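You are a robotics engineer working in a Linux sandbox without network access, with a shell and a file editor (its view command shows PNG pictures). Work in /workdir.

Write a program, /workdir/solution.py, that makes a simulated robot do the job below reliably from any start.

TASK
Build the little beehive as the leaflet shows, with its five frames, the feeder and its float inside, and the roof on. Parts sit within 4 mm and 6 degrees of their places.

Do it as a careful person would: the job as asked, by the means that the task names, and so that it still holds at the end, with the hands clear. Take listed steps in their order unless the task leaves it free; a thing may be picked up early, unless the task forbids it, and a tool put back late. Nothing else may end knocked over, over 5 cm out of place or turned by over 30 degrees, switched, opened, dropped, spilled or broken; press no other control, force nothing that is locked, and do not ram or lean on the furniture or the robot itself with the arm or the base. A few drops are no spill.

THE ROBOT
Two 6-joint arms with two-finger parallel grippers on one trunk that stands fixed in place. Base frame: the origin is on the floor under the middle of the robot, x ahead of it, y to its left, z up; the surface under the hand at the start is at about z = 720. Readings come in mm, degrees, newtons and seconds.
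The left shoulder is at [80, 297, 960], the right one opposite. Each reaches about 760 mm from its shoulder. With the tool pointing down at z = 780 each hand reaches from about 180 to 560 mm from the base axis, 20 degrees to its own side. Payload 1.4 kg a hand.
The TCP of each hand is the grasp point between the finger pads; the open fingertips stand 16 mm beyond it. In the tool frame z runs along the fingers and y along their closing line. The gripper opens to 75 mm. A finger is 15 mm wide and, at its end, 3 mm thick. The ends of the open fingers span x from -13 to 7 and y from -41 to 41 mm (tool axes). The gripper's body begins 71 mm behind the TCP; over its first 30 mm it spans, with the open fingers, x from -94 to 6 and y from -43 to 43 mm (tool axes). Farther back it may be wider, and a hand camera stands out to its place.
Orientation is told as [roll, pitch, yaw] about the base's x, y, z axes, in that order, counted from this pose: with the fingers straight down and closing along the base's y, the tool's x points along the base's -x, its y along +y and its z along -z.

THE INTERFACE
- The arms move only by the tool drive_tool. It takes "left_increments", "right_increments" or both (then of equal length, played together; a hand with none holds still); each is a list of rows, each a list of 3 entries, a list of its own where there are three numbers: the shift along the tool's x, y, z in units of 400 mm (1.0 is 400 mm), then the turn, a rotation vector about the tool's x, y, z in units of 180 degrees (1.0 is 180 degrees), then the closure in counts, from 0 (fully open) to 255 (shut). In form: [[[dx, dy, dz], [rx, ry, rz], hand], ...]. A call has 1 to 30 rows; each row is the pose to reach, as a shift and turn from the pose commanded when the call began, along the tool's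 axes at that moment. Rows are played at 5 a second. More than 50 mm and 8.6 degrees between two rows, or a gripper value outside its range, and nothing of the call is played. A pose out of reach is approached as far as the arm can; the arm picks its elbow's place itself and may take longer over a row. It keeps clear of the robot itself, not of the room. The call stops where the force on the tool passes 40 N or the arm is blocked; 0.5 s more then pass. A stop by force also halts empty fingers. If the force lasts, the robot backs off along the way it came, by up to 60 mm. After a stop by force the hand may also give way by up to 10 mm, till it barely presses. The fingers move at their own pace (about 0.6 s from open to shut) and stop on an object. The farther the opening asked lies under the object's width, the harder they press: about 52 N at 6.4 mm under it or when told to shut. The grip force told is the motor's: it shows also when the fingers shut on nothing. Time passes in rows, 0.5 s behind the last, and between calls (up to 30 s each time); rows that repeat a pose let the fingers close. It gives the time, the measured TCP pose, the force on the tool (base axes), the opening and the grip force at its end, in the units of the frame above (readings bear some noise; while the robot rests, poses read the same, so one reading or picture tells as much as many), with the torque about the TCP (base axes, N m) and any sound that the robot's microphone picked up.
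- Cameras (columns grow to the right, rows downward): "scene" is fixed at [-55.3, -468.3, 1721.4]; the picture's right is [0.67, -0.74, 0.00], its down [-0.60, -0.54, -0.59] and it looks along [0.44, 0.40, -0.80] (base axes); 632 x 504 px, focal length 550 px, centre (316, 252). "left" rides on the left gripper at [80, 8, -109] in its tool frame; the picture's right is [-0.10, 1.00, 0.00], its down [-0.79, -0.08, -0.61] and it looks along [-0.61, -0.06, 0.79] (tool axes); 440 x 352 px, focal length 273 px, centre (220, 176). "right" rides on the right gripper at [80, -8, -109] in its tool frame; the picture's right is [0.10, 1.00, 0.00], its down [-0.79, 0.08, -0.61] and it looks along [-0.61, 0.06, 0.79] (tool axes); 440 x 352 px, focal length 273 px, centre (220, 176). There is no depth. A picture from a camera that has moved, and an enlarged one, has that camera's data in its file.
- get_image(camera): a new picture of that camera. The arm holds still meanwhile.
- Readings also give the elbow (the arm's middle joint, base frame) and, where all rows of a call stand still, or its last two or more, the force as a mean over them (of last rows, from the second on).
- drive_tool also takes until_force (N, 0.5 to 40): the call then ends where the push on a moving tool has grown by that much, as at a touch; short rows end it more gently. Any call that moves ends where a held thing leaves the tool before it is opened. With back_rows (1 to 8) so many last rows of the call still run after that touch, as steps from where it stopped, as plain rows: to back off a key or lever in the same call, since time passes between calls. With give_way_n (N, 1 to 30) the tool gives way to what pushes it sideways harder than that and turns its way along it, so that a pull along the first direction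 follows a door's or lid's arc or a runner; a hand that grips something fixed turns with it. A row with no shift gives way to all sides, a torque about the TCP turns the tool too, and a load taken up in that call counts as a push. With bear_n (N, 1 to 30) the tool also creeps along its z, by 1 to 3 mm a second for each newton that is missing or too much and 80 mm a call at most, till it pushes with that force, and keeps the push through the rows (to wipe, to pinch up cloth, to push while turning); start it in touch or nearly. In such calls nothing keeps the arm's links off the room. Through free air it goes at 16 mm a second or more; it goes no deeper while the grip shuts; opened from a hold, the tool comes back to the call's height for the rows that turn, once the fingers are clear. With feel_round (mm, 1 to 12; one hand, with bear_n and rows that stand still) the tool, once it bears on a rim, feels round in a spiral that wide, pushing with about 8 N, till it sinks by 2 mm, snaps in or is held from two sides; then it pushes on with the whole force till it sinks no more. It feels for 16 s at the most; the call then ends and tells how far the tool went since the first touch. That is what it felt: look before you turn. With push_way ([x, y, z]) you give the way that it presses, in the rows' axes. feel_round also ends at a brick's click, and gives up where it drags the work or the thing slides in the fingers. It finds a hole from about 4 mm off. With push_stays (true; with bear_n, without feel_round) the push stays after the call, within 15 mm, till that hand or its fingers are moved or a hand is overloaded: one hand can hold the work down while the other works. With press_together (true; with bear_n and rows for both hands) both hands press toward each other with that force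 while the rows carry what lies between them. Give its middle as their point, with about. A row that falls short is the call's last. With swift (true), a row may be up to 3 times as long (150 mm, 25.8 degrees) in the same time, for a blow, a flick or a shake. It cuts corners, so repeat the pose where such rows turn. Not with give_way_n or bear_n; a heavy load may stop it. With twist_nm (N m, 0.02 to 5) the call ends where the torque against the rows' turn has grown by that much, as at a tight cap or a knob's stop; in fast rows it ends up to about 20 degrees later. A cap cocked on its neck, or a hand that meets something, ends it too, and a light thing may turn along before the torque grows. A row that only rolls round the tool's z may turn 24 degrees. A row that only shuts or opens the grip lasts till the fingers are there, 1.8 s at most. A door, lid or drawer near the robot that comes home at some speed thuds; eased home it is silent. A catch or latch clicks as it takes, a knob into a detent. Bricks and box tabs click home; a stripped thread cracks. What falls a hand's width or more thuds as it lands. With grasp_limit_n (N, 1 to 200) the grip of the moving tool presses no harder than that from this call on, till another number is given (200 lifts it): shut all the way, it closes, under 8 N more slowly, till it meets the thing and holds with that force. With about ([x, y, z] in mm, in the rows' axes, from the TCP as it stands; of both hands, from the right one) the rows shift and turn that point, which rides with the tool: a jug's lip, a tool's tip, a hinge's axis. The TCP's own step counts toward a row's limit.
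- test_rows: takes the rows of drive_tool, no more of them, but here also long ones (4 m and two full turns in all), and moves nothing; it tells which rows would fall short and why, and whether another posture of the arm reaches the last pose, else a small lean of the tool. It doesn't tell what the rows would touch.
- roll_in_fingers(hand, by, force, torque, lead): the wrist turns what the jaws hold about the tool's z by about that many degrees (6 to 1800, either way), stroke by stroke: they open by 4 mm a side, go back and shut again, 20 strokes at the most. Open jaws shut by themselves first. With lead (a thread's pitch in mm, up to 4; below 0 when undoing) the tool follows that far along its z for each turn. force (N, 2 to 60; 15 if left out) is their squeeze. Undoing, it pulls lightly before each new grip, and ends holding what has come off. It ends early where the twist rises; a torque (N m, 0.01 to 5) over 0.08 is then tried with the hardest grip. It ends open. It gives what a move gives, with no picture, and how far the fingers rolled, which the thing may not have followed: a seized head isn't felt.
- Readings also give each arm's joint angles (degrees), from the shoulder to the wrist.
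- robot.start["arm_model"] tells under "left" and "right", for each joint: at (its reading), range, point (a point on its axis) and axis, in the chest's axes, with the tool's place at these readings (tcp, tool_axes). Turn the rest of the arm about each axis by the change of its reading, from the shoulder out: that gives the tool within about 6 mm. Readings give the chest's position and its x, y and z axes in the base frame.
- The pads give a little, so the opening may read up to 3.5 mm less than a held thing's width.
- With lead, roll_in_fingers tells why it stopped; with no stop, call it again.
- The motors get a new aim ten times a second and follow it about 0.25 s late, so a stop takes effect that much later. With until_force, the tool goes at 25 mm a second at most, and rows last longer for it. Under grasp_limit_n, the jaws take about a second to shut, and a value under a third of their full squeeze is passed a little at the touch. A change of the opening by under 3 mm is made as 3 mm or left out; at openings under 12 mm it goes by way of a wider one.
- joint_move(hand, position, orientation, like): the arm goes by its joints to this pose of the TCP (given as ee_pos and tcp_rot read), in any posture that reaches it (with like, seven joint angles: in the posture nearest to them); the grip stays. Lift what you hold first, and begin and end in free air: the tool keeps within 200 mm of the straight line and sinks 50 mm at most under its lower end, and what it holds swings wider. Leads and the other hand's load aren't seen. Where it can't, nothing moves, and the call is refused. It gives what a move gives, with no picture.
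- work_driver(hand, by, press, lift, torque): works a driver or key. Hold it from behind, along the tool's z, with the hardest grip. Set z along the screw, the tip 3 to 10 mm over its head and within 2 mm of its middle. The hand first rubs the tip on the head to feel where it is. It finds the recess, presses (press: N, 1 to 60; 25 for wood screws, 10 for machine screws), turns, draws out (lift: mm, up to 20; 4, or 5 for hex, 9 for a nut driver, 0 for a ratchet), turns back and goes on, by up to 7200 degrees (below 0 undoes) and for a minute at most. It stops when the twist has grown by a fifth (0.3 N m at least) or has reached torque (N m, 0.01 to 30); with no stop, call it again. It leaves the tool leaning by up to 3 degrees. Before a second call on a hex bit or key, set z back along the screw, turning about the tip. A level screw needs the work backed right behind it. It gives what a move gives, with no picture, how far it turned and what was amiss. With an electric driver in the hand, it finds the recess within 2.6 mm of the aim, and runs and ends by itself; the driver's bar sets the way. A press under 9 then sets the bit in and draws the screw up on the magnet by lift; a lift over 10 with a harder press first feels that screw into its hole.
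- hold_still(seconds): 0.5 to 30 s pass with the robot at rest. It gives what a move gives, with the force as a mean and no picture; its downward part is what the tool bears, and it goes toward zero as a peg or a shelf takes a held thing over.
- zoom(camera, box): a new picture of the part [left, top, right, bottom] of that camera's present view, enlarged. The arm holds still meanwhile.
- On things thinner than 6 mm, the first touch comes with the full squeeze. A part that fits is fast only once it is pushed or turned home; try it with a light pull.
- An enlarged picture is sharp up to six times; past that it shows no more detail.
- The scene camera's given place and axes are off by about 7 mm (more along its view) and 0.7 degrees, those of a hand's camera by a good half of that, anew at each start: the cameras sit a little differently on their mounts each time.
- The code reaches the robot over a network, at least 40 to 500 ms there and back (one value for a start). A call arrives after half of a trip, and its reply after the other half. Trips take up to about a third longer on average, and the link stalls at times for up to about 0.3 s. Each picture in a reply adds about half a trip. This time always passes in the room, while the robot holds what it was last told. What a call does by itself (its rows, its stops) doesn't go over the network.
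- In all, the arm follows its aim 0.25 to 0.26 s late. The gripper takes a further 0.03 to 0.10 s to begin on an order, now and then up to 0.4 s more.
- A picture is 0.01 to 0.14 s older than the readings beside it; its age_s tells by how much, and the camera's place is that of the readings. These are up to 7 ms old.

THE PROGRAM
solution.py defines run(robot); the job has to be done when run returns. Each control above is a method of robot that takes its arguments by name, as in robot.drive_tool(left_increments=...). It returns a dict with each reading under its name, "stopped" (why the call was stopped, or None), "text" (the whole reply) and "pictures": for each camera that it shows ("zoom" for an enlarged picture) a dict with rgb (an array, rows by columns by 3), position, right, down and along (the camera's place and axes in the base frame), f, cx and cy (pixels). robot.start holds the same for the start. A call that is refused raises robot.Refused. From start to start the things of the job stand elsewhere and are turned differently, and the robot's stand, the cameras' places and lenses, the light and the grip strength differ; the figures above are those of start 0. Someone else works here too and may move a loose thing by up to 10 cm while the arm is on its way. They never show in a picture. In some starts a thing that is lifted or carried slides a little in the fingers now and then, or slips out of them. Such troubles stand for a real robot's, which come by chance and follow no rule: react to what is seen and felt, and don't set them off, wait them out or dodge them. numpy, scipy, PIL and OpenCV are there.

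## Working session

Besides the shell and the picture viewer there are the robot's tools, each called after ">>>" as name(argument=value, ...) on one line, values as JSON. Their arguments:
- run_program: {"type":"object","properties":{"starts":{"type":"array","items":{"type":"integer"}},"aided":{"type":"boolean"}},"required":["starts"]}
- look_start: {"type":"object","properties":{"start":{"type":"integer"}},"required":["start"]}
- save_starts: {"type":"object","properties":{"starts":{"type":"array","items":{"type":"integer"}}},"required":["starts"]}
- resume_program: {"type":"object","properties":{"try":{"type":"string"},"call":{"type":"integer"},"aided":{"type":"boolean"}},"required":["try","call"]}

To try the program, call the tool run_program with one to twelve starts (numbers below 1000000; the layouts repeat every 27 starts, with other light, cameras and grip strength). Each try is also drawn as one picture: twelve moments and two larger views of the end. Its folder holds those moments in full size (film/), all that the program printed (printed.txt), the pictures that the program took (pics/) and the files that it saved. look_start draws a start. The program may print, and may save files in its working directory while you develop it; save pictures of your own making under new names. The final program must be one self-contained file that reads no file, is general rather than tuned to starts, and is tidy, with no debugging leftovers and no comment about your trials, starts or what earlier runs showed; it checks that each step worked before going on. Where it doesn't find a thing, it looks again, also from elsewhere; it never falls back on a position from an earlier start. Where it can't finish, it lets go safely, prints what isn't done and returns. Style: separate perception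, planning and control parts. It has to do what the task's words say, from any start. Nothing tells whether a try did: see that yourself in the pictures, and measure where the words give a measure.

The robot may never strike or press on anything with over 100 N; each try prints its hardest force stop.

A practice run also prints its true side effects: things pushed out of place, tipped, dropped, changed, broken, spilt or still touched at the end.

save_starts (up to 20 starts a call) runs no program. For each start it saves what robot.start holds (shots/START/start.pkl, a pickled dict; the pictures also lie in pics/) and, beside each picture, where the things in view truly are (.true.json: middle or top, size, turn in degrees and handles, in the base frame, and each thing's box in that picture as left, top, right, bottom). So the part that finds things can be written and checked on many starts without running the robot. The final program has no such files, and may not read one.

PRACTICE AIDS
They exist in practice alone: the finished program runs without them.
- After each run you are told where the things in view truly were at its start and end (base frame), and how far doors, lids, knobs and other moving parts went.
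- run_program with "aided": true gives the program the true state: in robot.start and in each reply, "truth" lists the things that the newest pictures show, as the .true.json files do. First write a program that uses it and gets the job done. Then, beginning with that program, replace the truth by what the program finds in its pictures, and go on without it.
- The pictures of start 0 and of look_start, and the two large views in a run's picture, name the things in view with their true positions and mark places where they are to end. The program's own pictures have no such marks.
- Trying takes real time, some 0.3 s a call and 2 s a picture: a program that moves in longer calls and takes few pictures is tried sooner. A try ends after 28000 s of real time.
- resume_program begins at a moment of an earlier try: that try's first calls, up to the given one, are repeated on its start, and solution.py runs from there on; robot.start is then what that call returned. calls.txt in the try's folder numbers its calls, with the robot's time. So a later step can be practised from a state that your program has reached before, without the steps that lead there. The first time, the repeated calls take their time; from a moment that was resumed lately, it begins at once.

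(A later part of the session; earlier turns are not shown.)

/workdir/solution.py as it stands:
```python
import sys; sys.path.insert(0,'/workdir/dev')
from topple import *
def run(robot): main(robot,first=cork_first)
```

```bash
cd /workdir; cat src/mc_build.py
```

```text
from mb_handle import *

# ======================================================================================
# Control 4: the job
# ======================================================================================


class Builder:
    def __init__(self, robot):
        self.belief = Belief(robot.start)
        self.eyes = Eyes(robot, self.belief)
        self.hands = {side: Hand(robot, self.belief, side) for side in SIDES}
        self.scout = Scout(self.belief, self.eyes, self.hands)
        self.handler = Handler(self.belief, self.eyes, self.scout)
        self.things, self.floor = self.belief.things, self.belief.things["floor"]
        self.placed = {}  # for each part in the hive: its place, the way round that it was set in
        self.homes = {}  # for each part taken: its parent and local pose when it last stood outside the hive
        self.failed = []  # the transfers that came to nothing in this step
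        self.shunned = {step.name: [] for step in STEPS}

    # ---- setting a part in

    def target(self, step, pose):
        """Where a pose of the plan (hive axes) truly lies, given how the guides of this step sit in the hive."""
        if not step.guides:
            return self.floor.pose @ pose
        plans = np.array([self.placed[name] for name in step.guides])
        actual = [inv(self.floor.pose) @ self.things[name].pose @ inv(plan) for name, plan in zip(step.guides, plans)]
        if len(actual) == 1:
            guided = actual[0] @ pose
        else:
            lugs = np.array([[pose[0, 3], plan[1, 3], pose[2, 3]] for plan in plans])
            back, front = (moved(T, lug) - lug for T, lug in zip(actual, lugs))
            skew = np.arctan2(front[0] - back[0], lugs[0, 1] - lugs[1, 1]) / DEG
            guided = shift(*(back + front) * (0.5, 0, 0.5)) @ pose @ turn("z", skew)
        return self.floor.pose @ shift(*np.clip((pose - guided)[:2, 3], -step.leeway, step.leeway)) @ guided

    def offset(self, step):
        """How far (mm, degrees) a part is from its place."""
        thing = self.things[step.name]
        if step.name not in self.placed or thing.lost or self.floor not in thing.line:
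            return np.inf, np.inf
        place, middle = self.floor.pose @ self.placed[step.name], shift(*thing.shape.middle)
        if step.name == "cork":
            return gap(place @ middle, thing.pose @ middle)[0], np.arccos(min(thing.pose[2, 2], 1)) / DEG
        distance, angle = gap(place @ middle, thing.pose @ middle)
        return distance, angle - 4 * (KIND[step.name] == "runner")  # a runner that leans is righted before the frames go in

    def unsettle(self, share):
        """The parts in the hive may have shifted by this share of their play, and the long walls with all that hangs between them."""
        parts = [self.things[name] for name in self.placed if self.floor in self.things[name].line]
        for part in parts:
            self.belief.loosen(part, share * spread(*PLAY[KIND[part.name]]))
        sliding = [part for part in parts if KIND[part.name] in ("back wall", "front wall", "frame", "feeder")]
        self.belief.loosen_alike(sliding, share * self.floor.pose[:3, 0])

    def plan(self, step):
        thing = self.things[step.name]
        spins = step.spins
        if self.floor in thing.line:
            spins = np.array([min(spins, key=lambda spin: gap(self.floor.pose @ step.entry @ spin, thing.pose)[1])])
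        plan = plan_transfer(self.belief, thing, step.grips, self.floor.pose @ step.entry @ spins, np.zeros(len(spins)), step.stroke, self.failed)
        return plan, plan and spins[plan.target]

    def take(self, thing, plan, stage=None):
        """Has the other hand make way, and takes a thing as planned."""
        way = plan.way[::max(1, len(plan.way) // 8)] + plan.way[-1:]
        keep_off = [part for tool in way for part in arm_shapes(plan.side, tool, 40) + [(thing.shape, tool @ inv(plan.held))]]
        self.handler.clear_for(plan.side, keep_off, stage)
        if self.floor not in thing.line:
            self.homes[thing] = thing.parent, thing.local
        self.failed.append(plan)
        try:
            self.handler.take(self.hands[plan.side], thing, plan)
        except Missed:
            self.look_again(self.hands[plan.side], thing)
            raise
        if stage is not None and self.handler.watcher is None:
            self.handler.clear_for(plan.side, keep_off, stage)

    def right_block(self, hand):
        """Pushes the top of the leaning block toward the wall with the shut fingertips, so that it drops home."""
        tips = inv(self.floor.pose) @ hand.pose @ shift(0, 0, 16)

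        def at(y, z):
            return self.floor.pose @ shift(-tips[0, 3], y - tips[1, 3], z - tips[2, 3]) @ tips @ shift(0, 0, -16)

        hand.grip(0)
        hand.move((at(-115, 62), hand.SLOW))
        hand.learn(0.7)
        hand.move((at(-115, 60), hand.SLOW), (at(-113, 42), hand.SLOW), (at(-99, 42), hand.CREEP), (at(-108, 44), hand.CREEP),
                  (at(-112, 85), hand.SLOW), jolt=0.1)

    def leans(self, step, cameras, in_doubt):
        """Whether pictures show a runner leaning away from its wall, as far as its slot lets it."""
        runner = self.things[step.name]
        upright = inv(runner.parent.pose) @ self.target(step, self.placed[step.name])
        upright[0, 3] = runner.local[0, 3]
        leaning = upright @ turn("x", 5.5 * np.sign(step.place[1, 3] * self.placed[step.name][1, 1]))
        guesses = [(runner.parent, pose, spread(*PLAY["runner"])) for pose in (upright, leaning)[::-1 if in_doubt else 1]]
        self.eyes.choose([self.eyes.take(camera, surrounds(runner, 35)) for camera in cameras], runner, guesses)
        log("lean", step.name, "%.1f" % gap(upright, runner.local)[1])
        return gap(upright, runner.local)[1] > 2.8

    def right_runner(self, step):
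        """Pushes a leaning runner upright with the shut fingertips."""
        runner, cameras = self.things[step.name], (*SIDES, "scene")
        for attempt in range(3):
            if not self.leans(step, cameras, in_doubt=attempt == 0):
                return
            options = [(cost - ease(slack), side, grip) for side, *free in grasps_at_hand(self.belief, runner, BESIDE_RUNNER)
                       for grip, slack, cost in zip(*free)]
            if not options:
                return
            _, side, grip = min(options)
            hand, tool, cameras = self.hands[side], BESIDE_RUNNER.held[grip], (side, "scene")
            self.handler.clear_for(side, ())
            self.handler.reach(hand, runner, tool, BESIDE_RUNNER)
            pushed = self.target(step, self.placed[step.name]) @ shift(0, -np.sign(tool[1, 3]) * RUNNER_GAP, 0) @ tool
            hand.move((pushed, (1.5, 1.5)), (pushed, hand.CREEP), (lifted(runner.pose @ tool, 3), hand.CREEP), (lifted(pushed, HOVER), hand.SLOW))

    def creep(self, step):
        """How far a step's guides have crept along the hive."""
        return np.mean([(inv(self.floor.pose) @ self.things[name].pose)[0, 3] for name in step.guides])

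    def centre_runners(self, hand, step, berth):
        """Draws the runners, and the long walls with them, back to the hive's middle by the held part that hangs in them."""
        way = -np.sign(self.creep(step))
        for _ in range(4):
            raised = lifted(berth.entry(), 2.5) @ inv(hand.load.local)
            hand.move((shift(*(way - self.creep(step)) * self.floor.pose[:3, 0]) @ raised, hand.CREEP), jolt=0.1)
            hand.learn(0.7)
            self.unsettle(0.7)
            self.handler.look(hand, berth, 0.1)
            log("crept", "%.1f" % self.creep(step), tw(inv(self.floor.pose @ step.place) @ hand.load.pose))
            if way * self.creep(step) > -0.7:
                break
        self.handler.align(hand, berth, 1, 1.2)
        self.handler.seat(hand, berth)

    def check_place(self, hand, step, released):
        """Looks whether a part has come to rest in its seat, or where it was let go (hive axes)."""
        thing, play = self.things[step.name], spread(*PLAY[KIND[step.name]])
        parent = self.things[step.guides[0]] if len(step.guides) == 1 and step.name != "roof" else self.floor
        seat = self.target(step, self.placed[step.name])
        seat = seat @ step_within(twist_of(inv(seat) @ self.floor.pose @ released), play)
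        self.eyes.loosen(self.floor, 0.1)
        self.unsettle(0.4)
        self.handler.refind(hand, thing, [(parent, inv(parent.pose) @ seat, play), (self.floor, released, spread(2, 3))], step.name == "float")
        log("placed", tw(inv(self.floor.pose @ self.placed[step.name]) @ thing.pose))

    def install(self, step):
        thing = self.things[step.name]
        plan, spin = self.plan(step)
        if plan is None:
            self.shunned[step.name].append(self.floor.pose)
            raise NoWay(f"no way to bring the {step.name} to its place")
        self.unsettle(0.4)
        log("plan", step.name, plan.side, plan.grip)
        hand = self.hands[plan.side]
        berth = Berth(self.floor, lambda: self.target(step, step.entry) @ spin, step.stroke, step.rims, step.entry is step.place)
        moments = [lifted(berth.entry(), rim) for rim, _ in step.rims[:1]] + [berth.entry()]
        self.take(thing, plan, Stage(self.belief, plan.side, thing, plan.held, moments, step.grips.width))
        self.handler.set_down(hand, berth)
        if len(step.guides) == 2 and abs(self.creep(step)) > 1.4:
            self.centre_runners(hand, step, berth)
        if KIND[step.name] == "runner":
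            self.handler.let_go(hand, self.floor, 11, shift(*-4.5 * np.sign(step.place[1, 3]) * self.floor.pose[:3, 1]))
        else:
            self.handler.let_go(hand, self.floor, 5 if step.name in ("entrance block", "float") else 10)
        self.placed[step.name], released = step.place @ spin, thing.local
        if step.name != "entrance block":
            return self.check_place(hand, step, released)
        for _ in range(3):
            self.right_block(hand)
            self.check_place(hand, step, released)
            if not 4 < self.offset(step)[1] < 35:
                return

    # ---- making room

    def is_easy(self, step, slack=6):
        plan = self.plan(step)[0]
        return plan is not None and self.belief.arms[plan.side].slack(np.array(plan.way[-2:])).min() > slack

    def would_be_easy(self, step, spot, site):
        """Whether a step would be easy with its part lying near this spot and the hive at this site."""
        thing, results = self.things[step.name], []
        before = thing.local, self.floor.local
        for error in (-4, 4):
            thing.local, self.floor.local = spot @ shift(0, error), site
            results.append(all(results) and self.is_easy(step))
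        thing.local, self.floor.local = before
        return all(results)

    def set_aside(self, step, path):
        """Takes a part out of the hive's path, if possible to a spot from which its step will be easy."""
        thing, grips = self.things[step.name], ROUGH_GRIPS[step.name]
        spots, costs, handy = spots_aside(self.belief, step, path)
        suits = functools.cache(lambda k: handy[k] and self.would_be_easy(step, spots[k], path[-1]))
        transfer = functools.partial(plan_transfer, self.belief, thing, grips, spots, costs, HOVER, self.failed)
        plan = transfer(suits) or transfer()
        if plan is None:
            self.shunned[step.name].append(self.floor.pose)
            raise NoWay(f"no way to set the {step.name} aside")
        log("aside", step.name, plan.side, plan.grip, spots[plan.target][:2, 3])
        self.take(thing, plan)
        self.handler.set_on_bench(self.hands[plan.side], spots[plan.target], grips.opening - grips.width)
        self.failed.pop()

    def slide(self, step, path):
        """Slides the hive along a path to a step's site, with a new grip wherever the arm's reach ends."""
        while len(path) > 1:
            plan = plan_slide(self.belief, path)
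            if plan is None:
                self.shunned[step.name].append(path[-1])
                raise NoWay("no way to slide the hive")
            side, handle, grips, grasp, reach = plan
            hand = self.hands[side]
            self.handler.clear_for(side, ())
            self.handler.grasp(hand, handle, inv(handle.pose) @ self.floor.pose @ grasp, grips)
            grasp = inv(self.floor.pose) @ hand.pose
            through = hand.drag([T @ grasp for a, b in itertools.pairwise(path[:reach]) for T in between(a, b, 10, 5.5)])
            self.handler.stand(self.floor, hand.pose @ inv(grasp), 0.6)
            self.unsettle(1.0)
            hand.grip(grips.opening)
            hand.rise(HOVER)
            self.handler.sight(hand, self.floor)
            log("slid", handle.name, tw(inv(path[reach - 1]) @ self.floor.pose))
            if not through:
                raise Jammed("the hive has caught on something")
            path = path[reach - 1:]

    def prepare(self, steps):
        """Moves the hive and small parts as needed for the first of these steps and those after it."""
        if steps[0].name in (STEPS[0].name, "crown board") or not self.is_easy(steps[0]):
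            path, aside = Sites(self.belief, self.shunned).choose(steps)
            log("site", len(path), np.r_[path[-1][:2, 3], yaw_of(path[-1])], [a.name for a in aside])
            for step in steps:
                if self.things[step.name] in aside:
                    self.set_aside(step, path)
            self.slide(steps[0], path)
            for slack in (6, 0):  # one hand may have to pass the part on to the other
                if steps[0].name in ROUGH_GRIPS and not self.is_easy(steps[0], slack):
                    self.set_aside(steps[0], self.floor.pose[None])

    # ---- when something goes wrong

    def look_again(self, hand, thing):
        """Doubts the place of a part that the fingers have missed."""
        hand.rise(HOVER)
        hand.learn(1.0)
        if self.floor in thing.line:
            self.check_place(hand, STEP[thing.name], inv(self.floor.pose) @ thing.pose)
        elif thing.parent is None:
            self.belief.lose(thing, fallen=thing.name in SMALL)

    def stand_up(self, thing):
        """Turns a part that has toppled back upright, a quarter turn at a time at the most."""
        for _ in range(7):
            if not isinstance(thing.shape, Toppled):
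                return
            found = plan_turn(self.belief, thing, self.failed)
            if found is None:
                break
            plan, shape, T, spot = found
            log("turn", thing.name, plan.side, plan.grip, shape.bounds[1].round(), tw(spot))
            self.take(thing, plan)
            self.belief.reframe(thing, shape, T)
            self.homes[thing], thing.fallen = (None, spot), True
            self.handler.set_on_bench(self.hands[plan.side], spot, 22)
            self.failed.pop()
            self.scout.confirm(thing, plan.side)
            if thing.lost:
                self.scout.locate([thing])
        raise NoWay(f"no way to stand the {thing.name} up")

    def put_back(self, hand):
        """Returns the load to its rack, or to where it lay on the bench."""
        rack, local = self.homes[hand.load]
        if rack is None:
            return self.handler.set_on_bench(hand, local, 14)
        slot, depth = shift(0, local[1, 3], RACK_SEAT) @ turn("z", 180 * (local[0, 0] < 0)), rack.shape.bounds[1, 2] - RACK_SEAT
        self.handler.set_down(hand, Berth(rack, lambda: rack.pose @ slot, depth + 16, [(depth, 1)]))
        self.handler.let_go(hand, rack, 10)

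    def find_dropped(self, hand):
        """Looks for the load that has slipped out: in its place or caught above it, back in its rack, or on the bench below."""
        thing, hand.load = hand.load, None
        step, (rack, local) = STEP[thing.name], self.homes[thing]
        self.belief.attach(thing, None)
        hand.rise(20)
        spin = min(step.spins, key=lambda spin: gap(self.floor.pose @ step.place @ spin, thing.pose)[1])
        away = np.linalg.norm((thing.pose - self.floor.pose @ step.place)[:2, 3])
        guesses, dark = [], thing.name == "float" and away < 8
        if away < 130:
            self.placed[step.name] = step.place @ spin
            stops = [step.place] + [lifted(step.entry, rim) for rim, _ in step.rims or [(3, 0)]]
            guesses += [(self.floor, stop @ spin, spread(3, 3)) for stop in stops]
        if rack is not None:
            guesses += [(rack, local @ shift(0, 0, abs(tilt)) @ turn("y", tilt), spread(3, 3)) for tilt in (0, 6, -6)]
        elif thing.name not in SMALL:
            guesses += [(None, on_table(*thing.pose[:2, 3], yaw_of(thing.pose)), self.eyes.NUDGE + self.eyes.LEVEL)]
        if not guesses or isinstance(thing.shape, Toppled):
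            return self.belief.lose(thing, fallen=True)
        self.belief.put(thing, *guesses[0])
        self.handler.refind(hand, thing, guesses, dark)
        log("NOTE refound", thing.name, thing.parent and thing.parent.name, tw(thing.local))

    def recover(self):
        """Leaves both hands empty and clear, and every part found and upright."""
        for hand in self.hands.values():
            if hand.load is None and hand.pose[2, 3] < TABLE + POST_TOP + 20:
                if hand.closure == 255 and hand.opening > 2:
                    hand.grip(hand.opening + 10)
                hand.rise(HOVER)
                hand.learn(1.0)
            if hand.load is not None and not hand.has_dropped:
                with contextlib.suppress(Dropped):
                    self.put_back(hand)
            if hand.load is not None:
                self.find_dropped(hand)
        missing = [self.things[name] for name in LOOSE if self.things[name].lost]
        if missing:
            self.scout.locate(missing)
        for name in SMALL:
            self.stand_up(self.things[name])

    # ---- the steps in their order

    def do(self, step):
        """Sets a part in, again and again if need be, till it is seen to sit in its place."""
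        self.failed, troubled = [], False
        for attempt in range(9):
            try:
                if troubled:
                    self.recover()
                troubled, (distance, angle) = False, self.offset(step)
                if distance < (step.within if attempt < 3 else 3.8) and angle < 4.8:
                    return
                if attempt == 8 or (distance < 6 and self.plan(step)[0] is None):
                    break
                if self.floor not in self.things[step.name].line:
                    self.prepare([later for later in STEPS[STEPS.index(step):] if self.floor not in self.things[later.name].line])
                if step.name == "frame 1":
                    for name in step.guides:
                        self.right_runner(STEP[name])
                self.install(step)
                self.failed.clear()
            except Lost:
                raise
            except Trouble as trouble:
                print(trouble)
                if isinstance(trouble, (Moved, Dropped, Blocked)):
                    del self.failed[-1:]
                self.scout.elbow_room += 20 * isinstance(trouble, Blocked)
                troubled = True
        distance, angle = self.offset(step)
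        if distance > 6 or angle > 9:
            raise Trouble(f"the {step.name} isn't in its place")
        print(f"the {step.name} stays {distance:.1f} mm and {angle:.1f} degrees from its place")

    def build(self):
        self.scout.survey()
        for step in ORDER:
            self.do(step)

    def leave(self):
        """Leaves both hands empty and clear of the work, as far as that can be done."""
        for side, hand in self.hands.items():
            try:
                if hand.load is not None:
                    self.handler.lay_down(hand)
                hand.rise(HOVER)
                self.scout.park(side)
            except Trouble as trouble:
                print(trouble)


def run(robot):
    builder = Builder(robot)
    try:
        builder.build()
        print("the hive is built; mm from their places:", ", ".join(f"{step.name}: {builder.offset(step)[0]:.1f}" for step in STEPS))
    except (Trouble, robot.Refused, np.linalg.LinAlgError) as trouble:
        print(f"giving up, {trouble}; not done:", ", ".join(step.name for step in STEPS if builder.offset(step)[0] > 4))
    builder.leave()
```

```bash
cd /workdir; cat src/m5_search.py; cat dev/lab.py
```

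```text
from m4_track import *

# ======================================================================================
# Perception 3: taking pictures, and searching them for things whose place isn't known
# ======================================================================================


def table_colour(picture, robot_shapes):
    """The colour of the commonest light pixels that are a little warmer than the robot's grey."""
    pixels = picture.pixels(4).reshape(-1, 2)
    greys = picture.colours(pixels)[picture.cast(robot_shapes, pixels)[1] >= 0, :2]
    hue = np.median(np.r_[greys, [(0.04, -0.05)]], axis=0) + (0.03, -0.07)
    colours = colour_features(cv2.GaussianBlur(picture.rgb, (0, 0), 1.5)).reshape(-1, 3)
    colours = colours[colours[:, 2] > np.percentile(colours[:, 2], 35)]
    for radius in (0.1, 0.06, 0.04):
        distance = np.linalg.norm(colours[:, :2] - hue, axis=1)
        near = colours[distance <= max(radius, np.percentile(distance, 2))]
        hue = np.median(near[:, :2], axis=0)
    return np.median(near, axis=0)


def within_work(spots):
    return (spots[..., 0] > 140) & (spots[..., 0] < 720) & (np.abs(spots[..., 1]) < 950)


class Search:
    """Looks for a group of shapes on the table by comparing drawings of it with a picture's colours."""

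    def __init__(self, picture, group, known):
        self.picture, self.group = picture, group
        corners = np.concatenate([moved(T, shape.corners) for shape, T in group])
        self.corners = np.array(list(itertools.product(*zip(corners.min(0), corners.max(0)))))
        self.middle, self.length = self.corners.mean(0), np.ptp(corners, axis=0).max()
        axis = picture.rays(picture.size[None] / 2)[0]
        self.scale = picture.focal * max(-axis[2], 0.5) / (picture.camera.pose[2, 3] - TABLE)
        self.spacing = int(np.clip(self.length * self.scale / 45, 1, 8))
        small = picture.shrunk(self.spacing)
        colours = colour_features(cv2.GaussianBlur(small.rgb, (0, 0), 0.5)) - picture.table_colour
        coarse = max(1, 4 // self.spacing)
        pixels = small.pixels(coarse)
        covered = small.cast(known, pixels.reshape(-1, 2))[1].reshape(pixels.shape[:2]) >= 0
        covered = cv2.resize(covered.astype(np.uint8), tuple(small.size), interpolation=cv2.INTER_NEAREST)
        self.free = 1 - cv2.dilate(covered, np.ones((3, 3))).astype(np.float32)
        table = likeness(colours, MATERIAL["table"])
        self.foreign = (1 - table) * self.free
        materials = {m for shape, _ in group for m in shape.material} - {MATERIAL["white"]}  # white is too like the table
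        self.evidence = {m: (2 * likeness(colours, m) - 1 - table) * self.free for m in materials}
        self.alike = np.maximum(np.max(list(self.evidence.values()), axis=0), 0)
        self.small = small

    def _spot(self, uv):
        """The place at the group's middle height that shows at these pixels."""
        origin, rays = self.small.camera.pose[:3, 3], self.small.rays(uv)
        return origin + rays * ((TABLE + self.middle[2] - origin[2]) / np.minimum(rays[:, 2:], -0.05))

    def seeds(self, material, count):
        """Places with much of this material around them."""
        width = self.length * self.scale / self.spacing
        heat = cv2.GaussianBlur(np.maximum(self.evidence[material], 0), (0, 0), width / 7).ravel()
        spots = self._spot(self.small.pixels(1).reshape(-1, 2))
        heat = heat * within_work(spots)
        for _ in range(count):
            if heat.max() < 0.06:
                return
            spot = spots[heat.argmax()]
            heat = heat * (np.linalg.norm(spots - spot, axis=1) > max(0.45 * self.length, 25))
            yield spot

    def _pose(self, spot, yaw):
        return on_table(*spot[:2], yaw) @ shift(-self.middle[0], -self.middle[1], 0)

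    def compare(self, spot, yaw, leeway):
        """Score, best place within leeway (a share of the length), and the share of the group in view."""
        T = self._pose(spot, yaw)
        outline = self.small.project(moved(T, self.corners))[0]
        low, high = np.floor(outline.min(0)).astype(int) - 6, np.ceil(outline.max(0)).astype(int) + 6
        if (high - low).max() > 200:
            return -np.inf, spot, 0.0
        pixels = self.small.pixels(1, low, high)
        _, owner, material, _ = self.small.cast([(shape, T @ local) for shape, local in self.group], pixels.reshape(-1, 2))
        inside, material = (owner >= 0).reshape(pixels.shape[:2]), material.reshape(pixels.shape[:2])
        around = (cv2.dilate(inside.astype(np.uint8), np.ones((5, 5))) > 0) & ~inside
        reach = max(1, int(leeway * (high - low).max()))
        window = self.small.pixels(1, low - reach, high + reach).astype(np.float32) - 0.5

        def total(image, mask):
            return cv2.matchTemplate(cv2.remap(image, window, None, cv2.INTER_NEAREST), mask.astype(np.float32), cv2.TM_CCORR)

        score = sum(total(image, inside & (material == m)) for m, image in self.evidence.items()) - 0.7 * total(self.alike, around)
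        if self.length < 100:
            farther = cv2.dilate(inside.astype(np.uint8), np.ones((11, 11))) > (inside | around)
            score -= total(self.foreign, farther) * inside.sum() / max(farther.sum(), 1)
        row, column = np.unravel_index(score.argmax(), score.shape)
        found = self._spot(self.small.project(spot)[0][None] + [column - reach, row - reach])[0]
        telling = inside & (material != MATERIAL["white"])
        area = max(telling.sum(), 1)
        return score.max() / area, found, total(self.free, telling)[row, column] / area

    def best_near(self, spot, yaws):
        """Score, share in view and pose of the best fit near this place, for each good yaw."""
        results = sorted(((*self.compare(spot, yaw, 0.3), yaw) for yaw in yaws), key=lambda r: -r[0])
        for _, spot, _, yaw in results[:3]:
            for turn_by in (5, 2.5) if len(yaws) > 1 else (0, 0):
                score, spot, share, yaw = max(((*self.compare(spot, a, 0.08), a) for a in {yaw - turn_by, yaw, yaw + turn_by}), key=lambda r: r[0])
            yield score, share, self._pose(spot, yaw)


# For the search: a thing's telling material and the yaws that look different. A thing is sought
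# only when those of the stages before it are found, since it could be mistaken for a part of them.
LOOKS = {
    "wall rack": ("blue", [0]), "frame rack": ("pine", [0]), "floor": ("wood", range(0, 360, 15)),
    "roof": ("felt", range(0, 180, 15)), "runner rack": ("wood", [0]), "crown board": ("pine", range(0, 180, 15)),
    "entrance block": ("red", range(0, 180, 15)), "float": ("pine", range(0, 180, 10)), "cork": ("cork", [0]),
}
STAGES = (("wall rack", "frame rack", "floor"), ("roof", "runner rack", "crown board"), SMALL)


def surrounds(thing, margin):
    """Points that enclose a thing with a margin."""
    return np.concatenate([thing.corners + margin * np.array(way) for way in ((1, 1, 0), (-1, -1, 0), (1, -1, -1), (-1, 1, 0))])


class Eyes:
    # How far a thing may have gone unnoticed and still be followed: on the table, and in the fingers.
    NUDGE, SLIP = spread((7, 7, 0), (0, 0, 4)), spread((6, 0.2, 6), (0.3, 7, 0.3))
    LEVEL = spread((0, 0, 0.1), (0.03, 0.03, 0))
    ALONG_AXES = [shift(*far * way) for far in (-84, -62, -40, -20, 20, 40, 62, 84) for way in np.eye(2)]

    def __init__(self, robot, belief):
        self.robot, self.belief = robot, belief
        self.lenses = robot.start["pictures"]
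        self.table_colours = dict.fromkeys(self.lenses, 0.0)
        for name, lens in self.lenses.items():
            self.table_colours[name] = table_colour(self.picture_from(name, lens), belief.robot_shapes() + TRUNK[:1])

    def picture_from(self, name, data):
        return Picture(self.belief.cameras[name], data["rgb"], data["f"], (data["cx"], data["cy"]), self.table_colours[name])

    def take(self, name, around=None):
        """A picture, enlarged as far as these points still show in it."""
        whole = self.picture_from(name, self.lenses[name])
        if around is not None:
            uv = np.clip(whole.project(around)[0], 0, whole.size)
            share = max(((np.ptp(uv, axis=0) + 12) / whole.size).max(), 1 / 5)
            if share < 0.85:
                low = np.clip((uv.min(0) + uv.max(0) - whole.size * share) / 2, 0, whole.size * (1 - share))
                box = [float(edge) for edge in (*low, *(low + whole.size * share))]
                return self.picture_from(name, self.robot.zoom(camera=name, box=box)["pictures"]["zoom"])
        return self.picture_from(name, self.robot.get_image(camera=name)["pictures"][name])

    def _fit(self, pictures):
        """Fits the pictures; things that don't show where they are believed to be get no say."""
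        before = self.belief.snapshot()
        fit = Fit(self.belief, pictures)
        doubtful = fit.found.sum(0) < 0.3 * fit.count.sum(0)
        if fit.count[:, doubtful].sum() <= 12:
            return fit
        self.belief.restore(before)
        return Fit(self.belief, pictures, list(itertools.compress(fit.things, doubtful)))

    def loosen(self, thing, share):
        """Allows for a share of a nudge or, if the thing is held, of a slip."""
        if isinstance(thing.parent, ArmModel):
            self.belief.loosen(thing, share * self.SLIP, inv(thing.local) @ shift(0, 0, 8))
        elif thing.parent is None:
            self.belief.loosen(thing, share * self.NUDGE)

    def _fit_moved(self, pictures, thing, before, local):
        """Fits the pictures anew with a thing at about this pose; gives the fit and the belief before and after it."""
        self.belief.restore(before)
        thing.local = local
        self.loosen(thing, 1.0)
        loosened = self.belief.snapshot()
        return self._fit(pictures), loosened, self.belief.snapshot()

    def explain(self, pictures, shaky=()):
        """Corrects the belief by pictures; a shaky thing is taken to have moved if that explains them clearly better.

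        A thing on the bench that has gone far along one of its axes still matches by some edges, so it is tried along them too.
        """
        before = self.belief.snapshot()
        sight = self._fit(pictures)
        for thing, (poor, offsets) in itertools.product(shaky, ((0.72, [np.eye(4)]), (0.66, self.ALONG_AXES))):
            family, local, after = self.belief.family(thing), thing.local, self.belief.snapshot()
            share, count = sight.seen(family)
            if count < 10 or share >= poor or (len(offsets) > 1 and not (thing.parent is None and share > 0.3)):
                continue
            trials = [self._fit_moved(pictures, thing, before, local @ offset) for offset in offsets]
            other, loosened, fitted = max(trials, key=lambda trial: trial[0].evidence(family))
            if other.shows(family) and other.seen(family)[0] > share + 0.12 + 3 / count and other.seen(family)[1] > 0.6 * count:
                log("moved", thing.name, len(offsets), "%.2f/%d ->" % (share, count), "%.2f/%d" % other.seen(family))
                sight, before, after = other, loosened, fitted
            self.belief.restore(after)
        return sight

    def settle_front(self, picture, thing):
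        """Turns a nearly symmetric thing round if the picture suits that better."""
        before, results = self.belief.snapshot(), []
        for _ in range(2):
            trial = self.belief.snapshot()
            results.append(self._fit([picture]).evidence([thing]))
            self.belief.restore(trial)
            self.belief.reframe(thing, thing.shape, turn("z", 180))
        self.belief.restore(before)
        log("front", np.array(results))
        if results[1] > results[0] + 5:
            self.belief.reframe(thing, thing.shape, turn("z", 180))

    def choose(self, pictures, thing, guesses):
        """Sets a thing at the guess (parent, local pose, deviations) that the pictures bear out best, the first if in doubt.

        Tells whether it shows there, and whether it is clearly at none of the later guesses.
        """
        before, results = self.belief.snapshot(), []
        for k, guess in enumerate(guesses):
            self.belief.restore(before)
            self.belief.put(thing, *guess)
            fit = self._fit(pictures)
            share, count = fit.seen([thing])
            singles = [fit.seen([thing], single) for single in range(len(pictures))]
            share = min([share] + [part + 0.25 for part, samples in singles if samples >= 30])  # no picture may flatly deny it
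            results.append(((share - 0.4) * count * (0.85 if k else 1) - 2 * (k > 0), share, count, self.belief.snapshot()))
        log("choose", thing.name, *["%.2f/%d" % r[1:3] for r in results])
        _, share, count, best = max(results, key=lambda result: result[0])
        self.belief.restore(best)
        return share > 0.42 and count >= 10, all(share < 0.42 and count >= 10 for _, share, count, _ in results[1:])

    def measure_platform(self):
        """Only the fixed camera sees the edge of the robot's platform clearly enough."""
        platform = self.belief.things["platform"]
        platform.shape = PLATFORM_EDGE
        self.look("scene")
        platform.shape = PLATFORM

    def look(self, name, shaky=()):
        return self.explain([self.take(name)], shaky)

    def _try_pose(self, picture, thing, pose):
        """Sets a thing on the table, on the line of sight to this pose, and fits the picture."""
        self.belief.put(thing, None, pose, spread((40, 40, 0), (0, 0, 0.1 if thing.name in RACKS else 4)) + self.LEVEL)
        frame = shift(*thing.shape.middle)
        frame[:3, :3] = pose[:3, :3].T @ picture.camera.pose[:3, :3]
        self.belief.observe(thing, picture.camera, inv(picture.camera.pose) @ pose, spread((4, 4, np.inf), np.inf), frame)
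        return Fit(self.belief, [picture])

    def _guesses(self, picture, thing, shape):
        """The best few poses, with their scores, at which a picture shows the colours of a thing that has this shape."""
        material, yaws = LOOKS[thing.name]
        group = [(shape if member is thing else member.shape, inv(thing.pose) @ member.pose) for member in self.belief.family(thing)]
        search = Search(picture, group, [(other.shape, other.pose) for other in self.belief.known()] + self.belief.robot_shapes())
        guesses = [guess for spot in search.seeds(MATERIAL[material], 4)
                   for guess in search.best_near(spot, range(0, 360, 15) if isinstance(shape, Toppled) else yaws)]
        guesses = [(score, shape, pose) for score, share, pose in guesses if share > 0.6 and score > 0.25 * share and within_work(pose[:3, 3])]
        return sorted(guesses, key=lambda guess: -guess[0])[:4]

    def find(self, picture, thing):
        """Searches a picture for a lost thing; puts it where it shows, if its edges bear that out."""
        family = self.belief.family(thing)
        shapes = [shape for name, shape in SHAPES.items() if name.startswith(thing.name)] if thing.fallen else [thing.shape]
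        guesses = [guess for shape in shapes for guess in self._guesses(picture, thing, shape)]
        if len(family) > 1 and thing.name not in RACKS:
            guesses.append((0.3, thing.shape, thing.pose))  # the hive may only have been hidden
        before = best = self.belief.snapshot()
        best_rating = 0
        for score, shape, pose in guesses:
            self.belief.restore(before)
            thing.shape = shape
            support, count = self._try_pose(picture, thing, pose).seen(family)
            log("rest", thing.name, shape.bounds[1].round(), "%.2f %.2f/%d" % (score, support, count), tw(thing.local)) if thing.fallen else None
            if support > 0.55 and count >= 8 and support + score > best_rating:
                best, best_rating = self.belief.snapshot(), support + score
        self.belief.restore(best)
        return not thing.lost
"harness for experiments: logs calls, saves overlays, checkpoints, records belief operations for offline replay"
from dbg import *
import builtins,time,os,traceback,io
def log(*a):
    with open('log.txt' if LIVE[0] else '/dev/stdout','a') as o: print(ROBOT[0].n,*[' '.join('%.1f'%v for v in x) if isinstance(x,np.ndarray) else x for x in a],file=o)
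builtins.log=log;builtins.tw=tw
from mc_build import *
import mc_build,mb_handle,sys
sys.modules['mb_build']=mc_build
mc_build.print=mb_handle.print=lambda *a:(log('PRINT',*a),LIVE[0] and builtins.print(ROBOT[0].n,*a))
READS=('head pan','joints allow','_mean force','stops so far','joints al','_ee_pos','_tcp_rot','_force:','_ft_torque','_grip_width','_joint','_elbow','time:','chest','truth')
class Logged:
    def __init__(s,robot): s.r=robot;s.n=0;s.start=robot.start;s.Refused=robot.Refused;s.truth=[];s.pics=0
    def __getattr__(s,k):
        f=getattr(s.r,k)
        def g(**a):
            s.n+=1;s.last=r=f(**a)
            if k=='drive_tool':
                s.truth=[];side='left' if 'left_increments' in a else 'right';extra=[l for l in r['text'].split('\n') if not any(w in l[:26] for w in READS) and l!=r['stopped']]
                with open('looks.txt','a') as o: print(s.n,'drive',side,len(a[side+'_increments']),r[side+'_ee_pos'],r[side+'_force'],r[side+'_grip_width'],r['stopped'] or '',extra,file=o)
                if r['stopped'] or extra: log('!!',(r['stopped'] or '')[:110],extra)
            else: s.truth+=r.get('truth') or []
            return r
        return g
ROBOT=[None];DEPTH=[0];LIVE=[True]
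class Names(pickle.Pickler):
    def persistent_id(s,o):
        if isinstance(o,Node): return ('node',o.name)
        if isinstance(o,ArmModel): return ('arm',o.name)
        if isinstance(o,Shape): return ('shape',next(k for k in SHAPES if SHAPES[k] is o))
        if isinstance(o,Picture): return ('pic',o.camera.name,cv2.imencode('.png',np.ascontiguousarray(o.rgb),[cv2.IMWRITE_PNG_COMPRESSION,1])[1].tobytes(),o.focal,tuple(o.centre),tuple(o.table_colour))
TRUE={'floor':'hive floor','end wall':'hive end wall','back wall':'hive back wall','front wall':'hive front wall','runner':'notched runner','frame':'comb frame','feeder':'syrup feeder','float':'feeder float','cork':'feed hole cork','roof':'hive roof'}
def true_error(belief,thing,truth):
    "estimated minus true place of the thing's middle in the hive, in the thing's axes"
    F=[u for u in truth if u['name']=='hive floor'];c=[np.array(u['centre']) for u in truth if u['name']==TRUE.get(KIND[thing.name],thing.name)]
    if not F or not c: return None
    fl=belief.things['floor'];T=on_table(*F[0]['centre'][:2],F[0]['yaw'])@shift(0,19.1,0);L=inv(fl.pose)@thing.pose
    e=min((moved(L,thing.shape.middle)-moved(inv(T),p) for p in c),key=np.linalg.norm)
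    return e@L[:3,:3] if np.linalg.norm(e)<25 else None
LASTF=[]
def true_place(B,s,truth):
    "true offset of a part from its place, in the hive's axes"
    F=[u for u in truth if u['name']=='hive floor'];c=[u for u in truth if u['name']==TRUE.get(KIND[s.name],s.name)]
    F=F or LASTF;LASTF[:]=F[:1]
    if not F or not c: return None
    T=on_table(*F[0]['centre'][:2],F[0]['yaw'])@shift(0,19.1,0);m=moved(s.place,(0,0,14) if s.name=='crown board' else SHAPES[KIND[s.name]].middle)
    u=min(c,key=lambda u:np.linalg.norm(moved(inv(T),u['centre'])-m))
    return np.r_[moved(inv(T),u['centre'])-m,(u['yaw']-F[0]['yaw']+45)%90-45,u['tilt']]
def pictures_seen(eyes,sight):
    n=ROBOT[0].n;os.makedirs('ov',exist_ok=True)
    f=sight
    for k,P in enumerate(f.pictures):
        m=n-len(f.pictures)+1+k
        cv2.imwrite(f'ov/{m:04d}.jpg',overlay(f,P,1.5 if P.size[0]<500 else 1.0444)[...,::-1],[cv2.IMWRITE_JPEG_QUALITY,90])
        with open('looks.txt','a') as o: print(m,P.camera.name,round(P.focal),' '.join(f'{t.name}:{q/c:.2f}/{c:.0f}' for t,q,c in zip(f.things,f.found[k],f.count[k]) if c>5),file=o)
def recorded(cls,name):
    f=getattr(cls,name)
    def g(self,*a,**k):
        top=LIVE[0] and ROBOT[0] and not DEPTH[0]
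        if top:
            with open('ops.bin','ab') as o: Names(o).dump((ROBOT[0].n,cls.__name__,name,a,k,ROBOT[0].truth if name in('explain','choose') else None))
        DEPTH[0]+=1
        try: r=f(self,*a,**k)
        finally: DEPTH[0]-=1
        if top and name=='explain' and OVERLAYS[0]: pictures_seen(self,r)
        if top and name=='choose' and OVERLAYS[0]: s=self.belief.snapshot();pictures_seen(self,Fit(self.belief,a[0]));self.belief.restore(s)
        return r
    setattr(cls,name,g)
OVERLAYS=[True]
for n in 'put lose loosen loosen_alike attach observe arm_moved reframe'.split(): recorded(Belief,n)
for n in 'explain find loosen settle_front choose measure_platform'.split(): recorded(Eyes,n)
def blame(b,sp,tool,full=False):
    pts=sp.points(tool);name=lambda f:next((t.name for t in b.things.values() if t.shape is f[0] and np.allclose(t.pose,f[1])),{id(POSTS):'posts',id(BACKDROP):'backdrop',id(TABLE_TOP[0]):'table'}.get(id(f[0]),'arm'))
    r,f=min(((clearance(pts,[f],30),f) for f in sp.fixed+sp.other_arm),key=lambda x:x[0]);k=f[0].distance(moved(inv(f[1]),pts)).argmin()
    return name(f)+('/hand' if k<len(sp.bare_hand) else '/load' if k<len(sp.hand) else '/link')+(' %.1f at %s'%(r,moved(inv(tool),pts[k]).round()) if full else '')
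def start_no(): return int(os.getcwd().split('start')[-1].split('_')[0])
def wire(B,r):
    for o in (B.eyes,*B.hands.values()): o.robot=r
def save(B,name):
    r=ROBOT[0];wire(B,None);pickle.dump((r.n,B),open(f'cp{r.n}.pkl','wb'));wire(B,r);log('==',name,'t=%.0f'%(time.time()-T0[0]))
def folder(run):
    "run: 23 or '23.4' (run.start)"
    a=str(run).split('.');return sorted(glob.glob('/workdir/runs/%03d_start%s'%(int(a[0]),a[1] if a[1:] else '*')))[0]
def checkpoint(run,call):
    n,B=pickle.load(open(folder(run)+'/cp%d.pkl'%call,'rb'))
    for t in B.belief.things.values():
        t.fallen=getattr(t,'fallen',False);same=[s for n,s in SHAPES.items() if t.name in SMALL and n.startswith(t.name) and np.allclose(s.bounds,t.shape.bounds,atol=.7) and np.allclose(s.points.mean(0),t.shape.points.mean(0),atol=1.5)]
        t.shape=PLATFORM if t.name=='platform' else same[0] if same else SHAPES[KIND.get(t.name,t.name)]
    for t in B.belief.nodes: t.fallen=getattr(t,'fallen',False)
    for h in B.hands.values(): h.force=np.zeros(3)
    return B
def load(robot,path):
    B=checkpoint(*path);r=ROBOT[0]=Logged(robot);r.n=path[1];wire(B,r);T0[0]=time.time()
    return B
T0=[time.time()]
def begin(robot,resume=None):
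    if resume: return load(robot,resume)
    B=Builder(Logged(robot));ROBOT[0]=B.eyes.robot;save(B,'start');B.scout.survey()
    L=true_layout(start_no())
    log('survey',' '.join('%s %.0f/%.0f;'%(n,gap(L[n],B.belief.things[n].pose)[0],(yaw_of(inv(L[n])@B.belief.things[n].pose)+(90 if n!='floor' else 180))%(180 if n!='floor' else 360)-(90 if n!='floor' else 180)) for n in L))
    return B
def main(robot,resume=None,until=None,first=None):
    B=begin(robot,resume)
    if first: first(B)
    for k,s in enumerate(ORDER):
        again=s in ORDER[:k]
        if resume and s.name in B.placed and not again: continue
        if not again: save(B,s.name)
        if s.name==until: break
        try: B.do(s)
        except Exception as e:
            log(traceback.format_exc());print(ROBOT[0].n,'FAILED',s.name,repr(e));save(B,'failed')
            for c in ('scene','left','right'): B.eyes.explain([B.eyes.take(c)])
            return
        if not again: log('TRUE',s.name,true_place(B,s,ROBOT[0].truth))
    B.leave()
    print('done')
    return B
```

```bash
cd /workdir; cp -r src bak/src_m; cp dev/sol_main.py solution.py; cat solution.py
```

```text
import sys; sys.path.insert(0,'/workdir/dev')
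from lab import *
def run(robot): main(robot)
```

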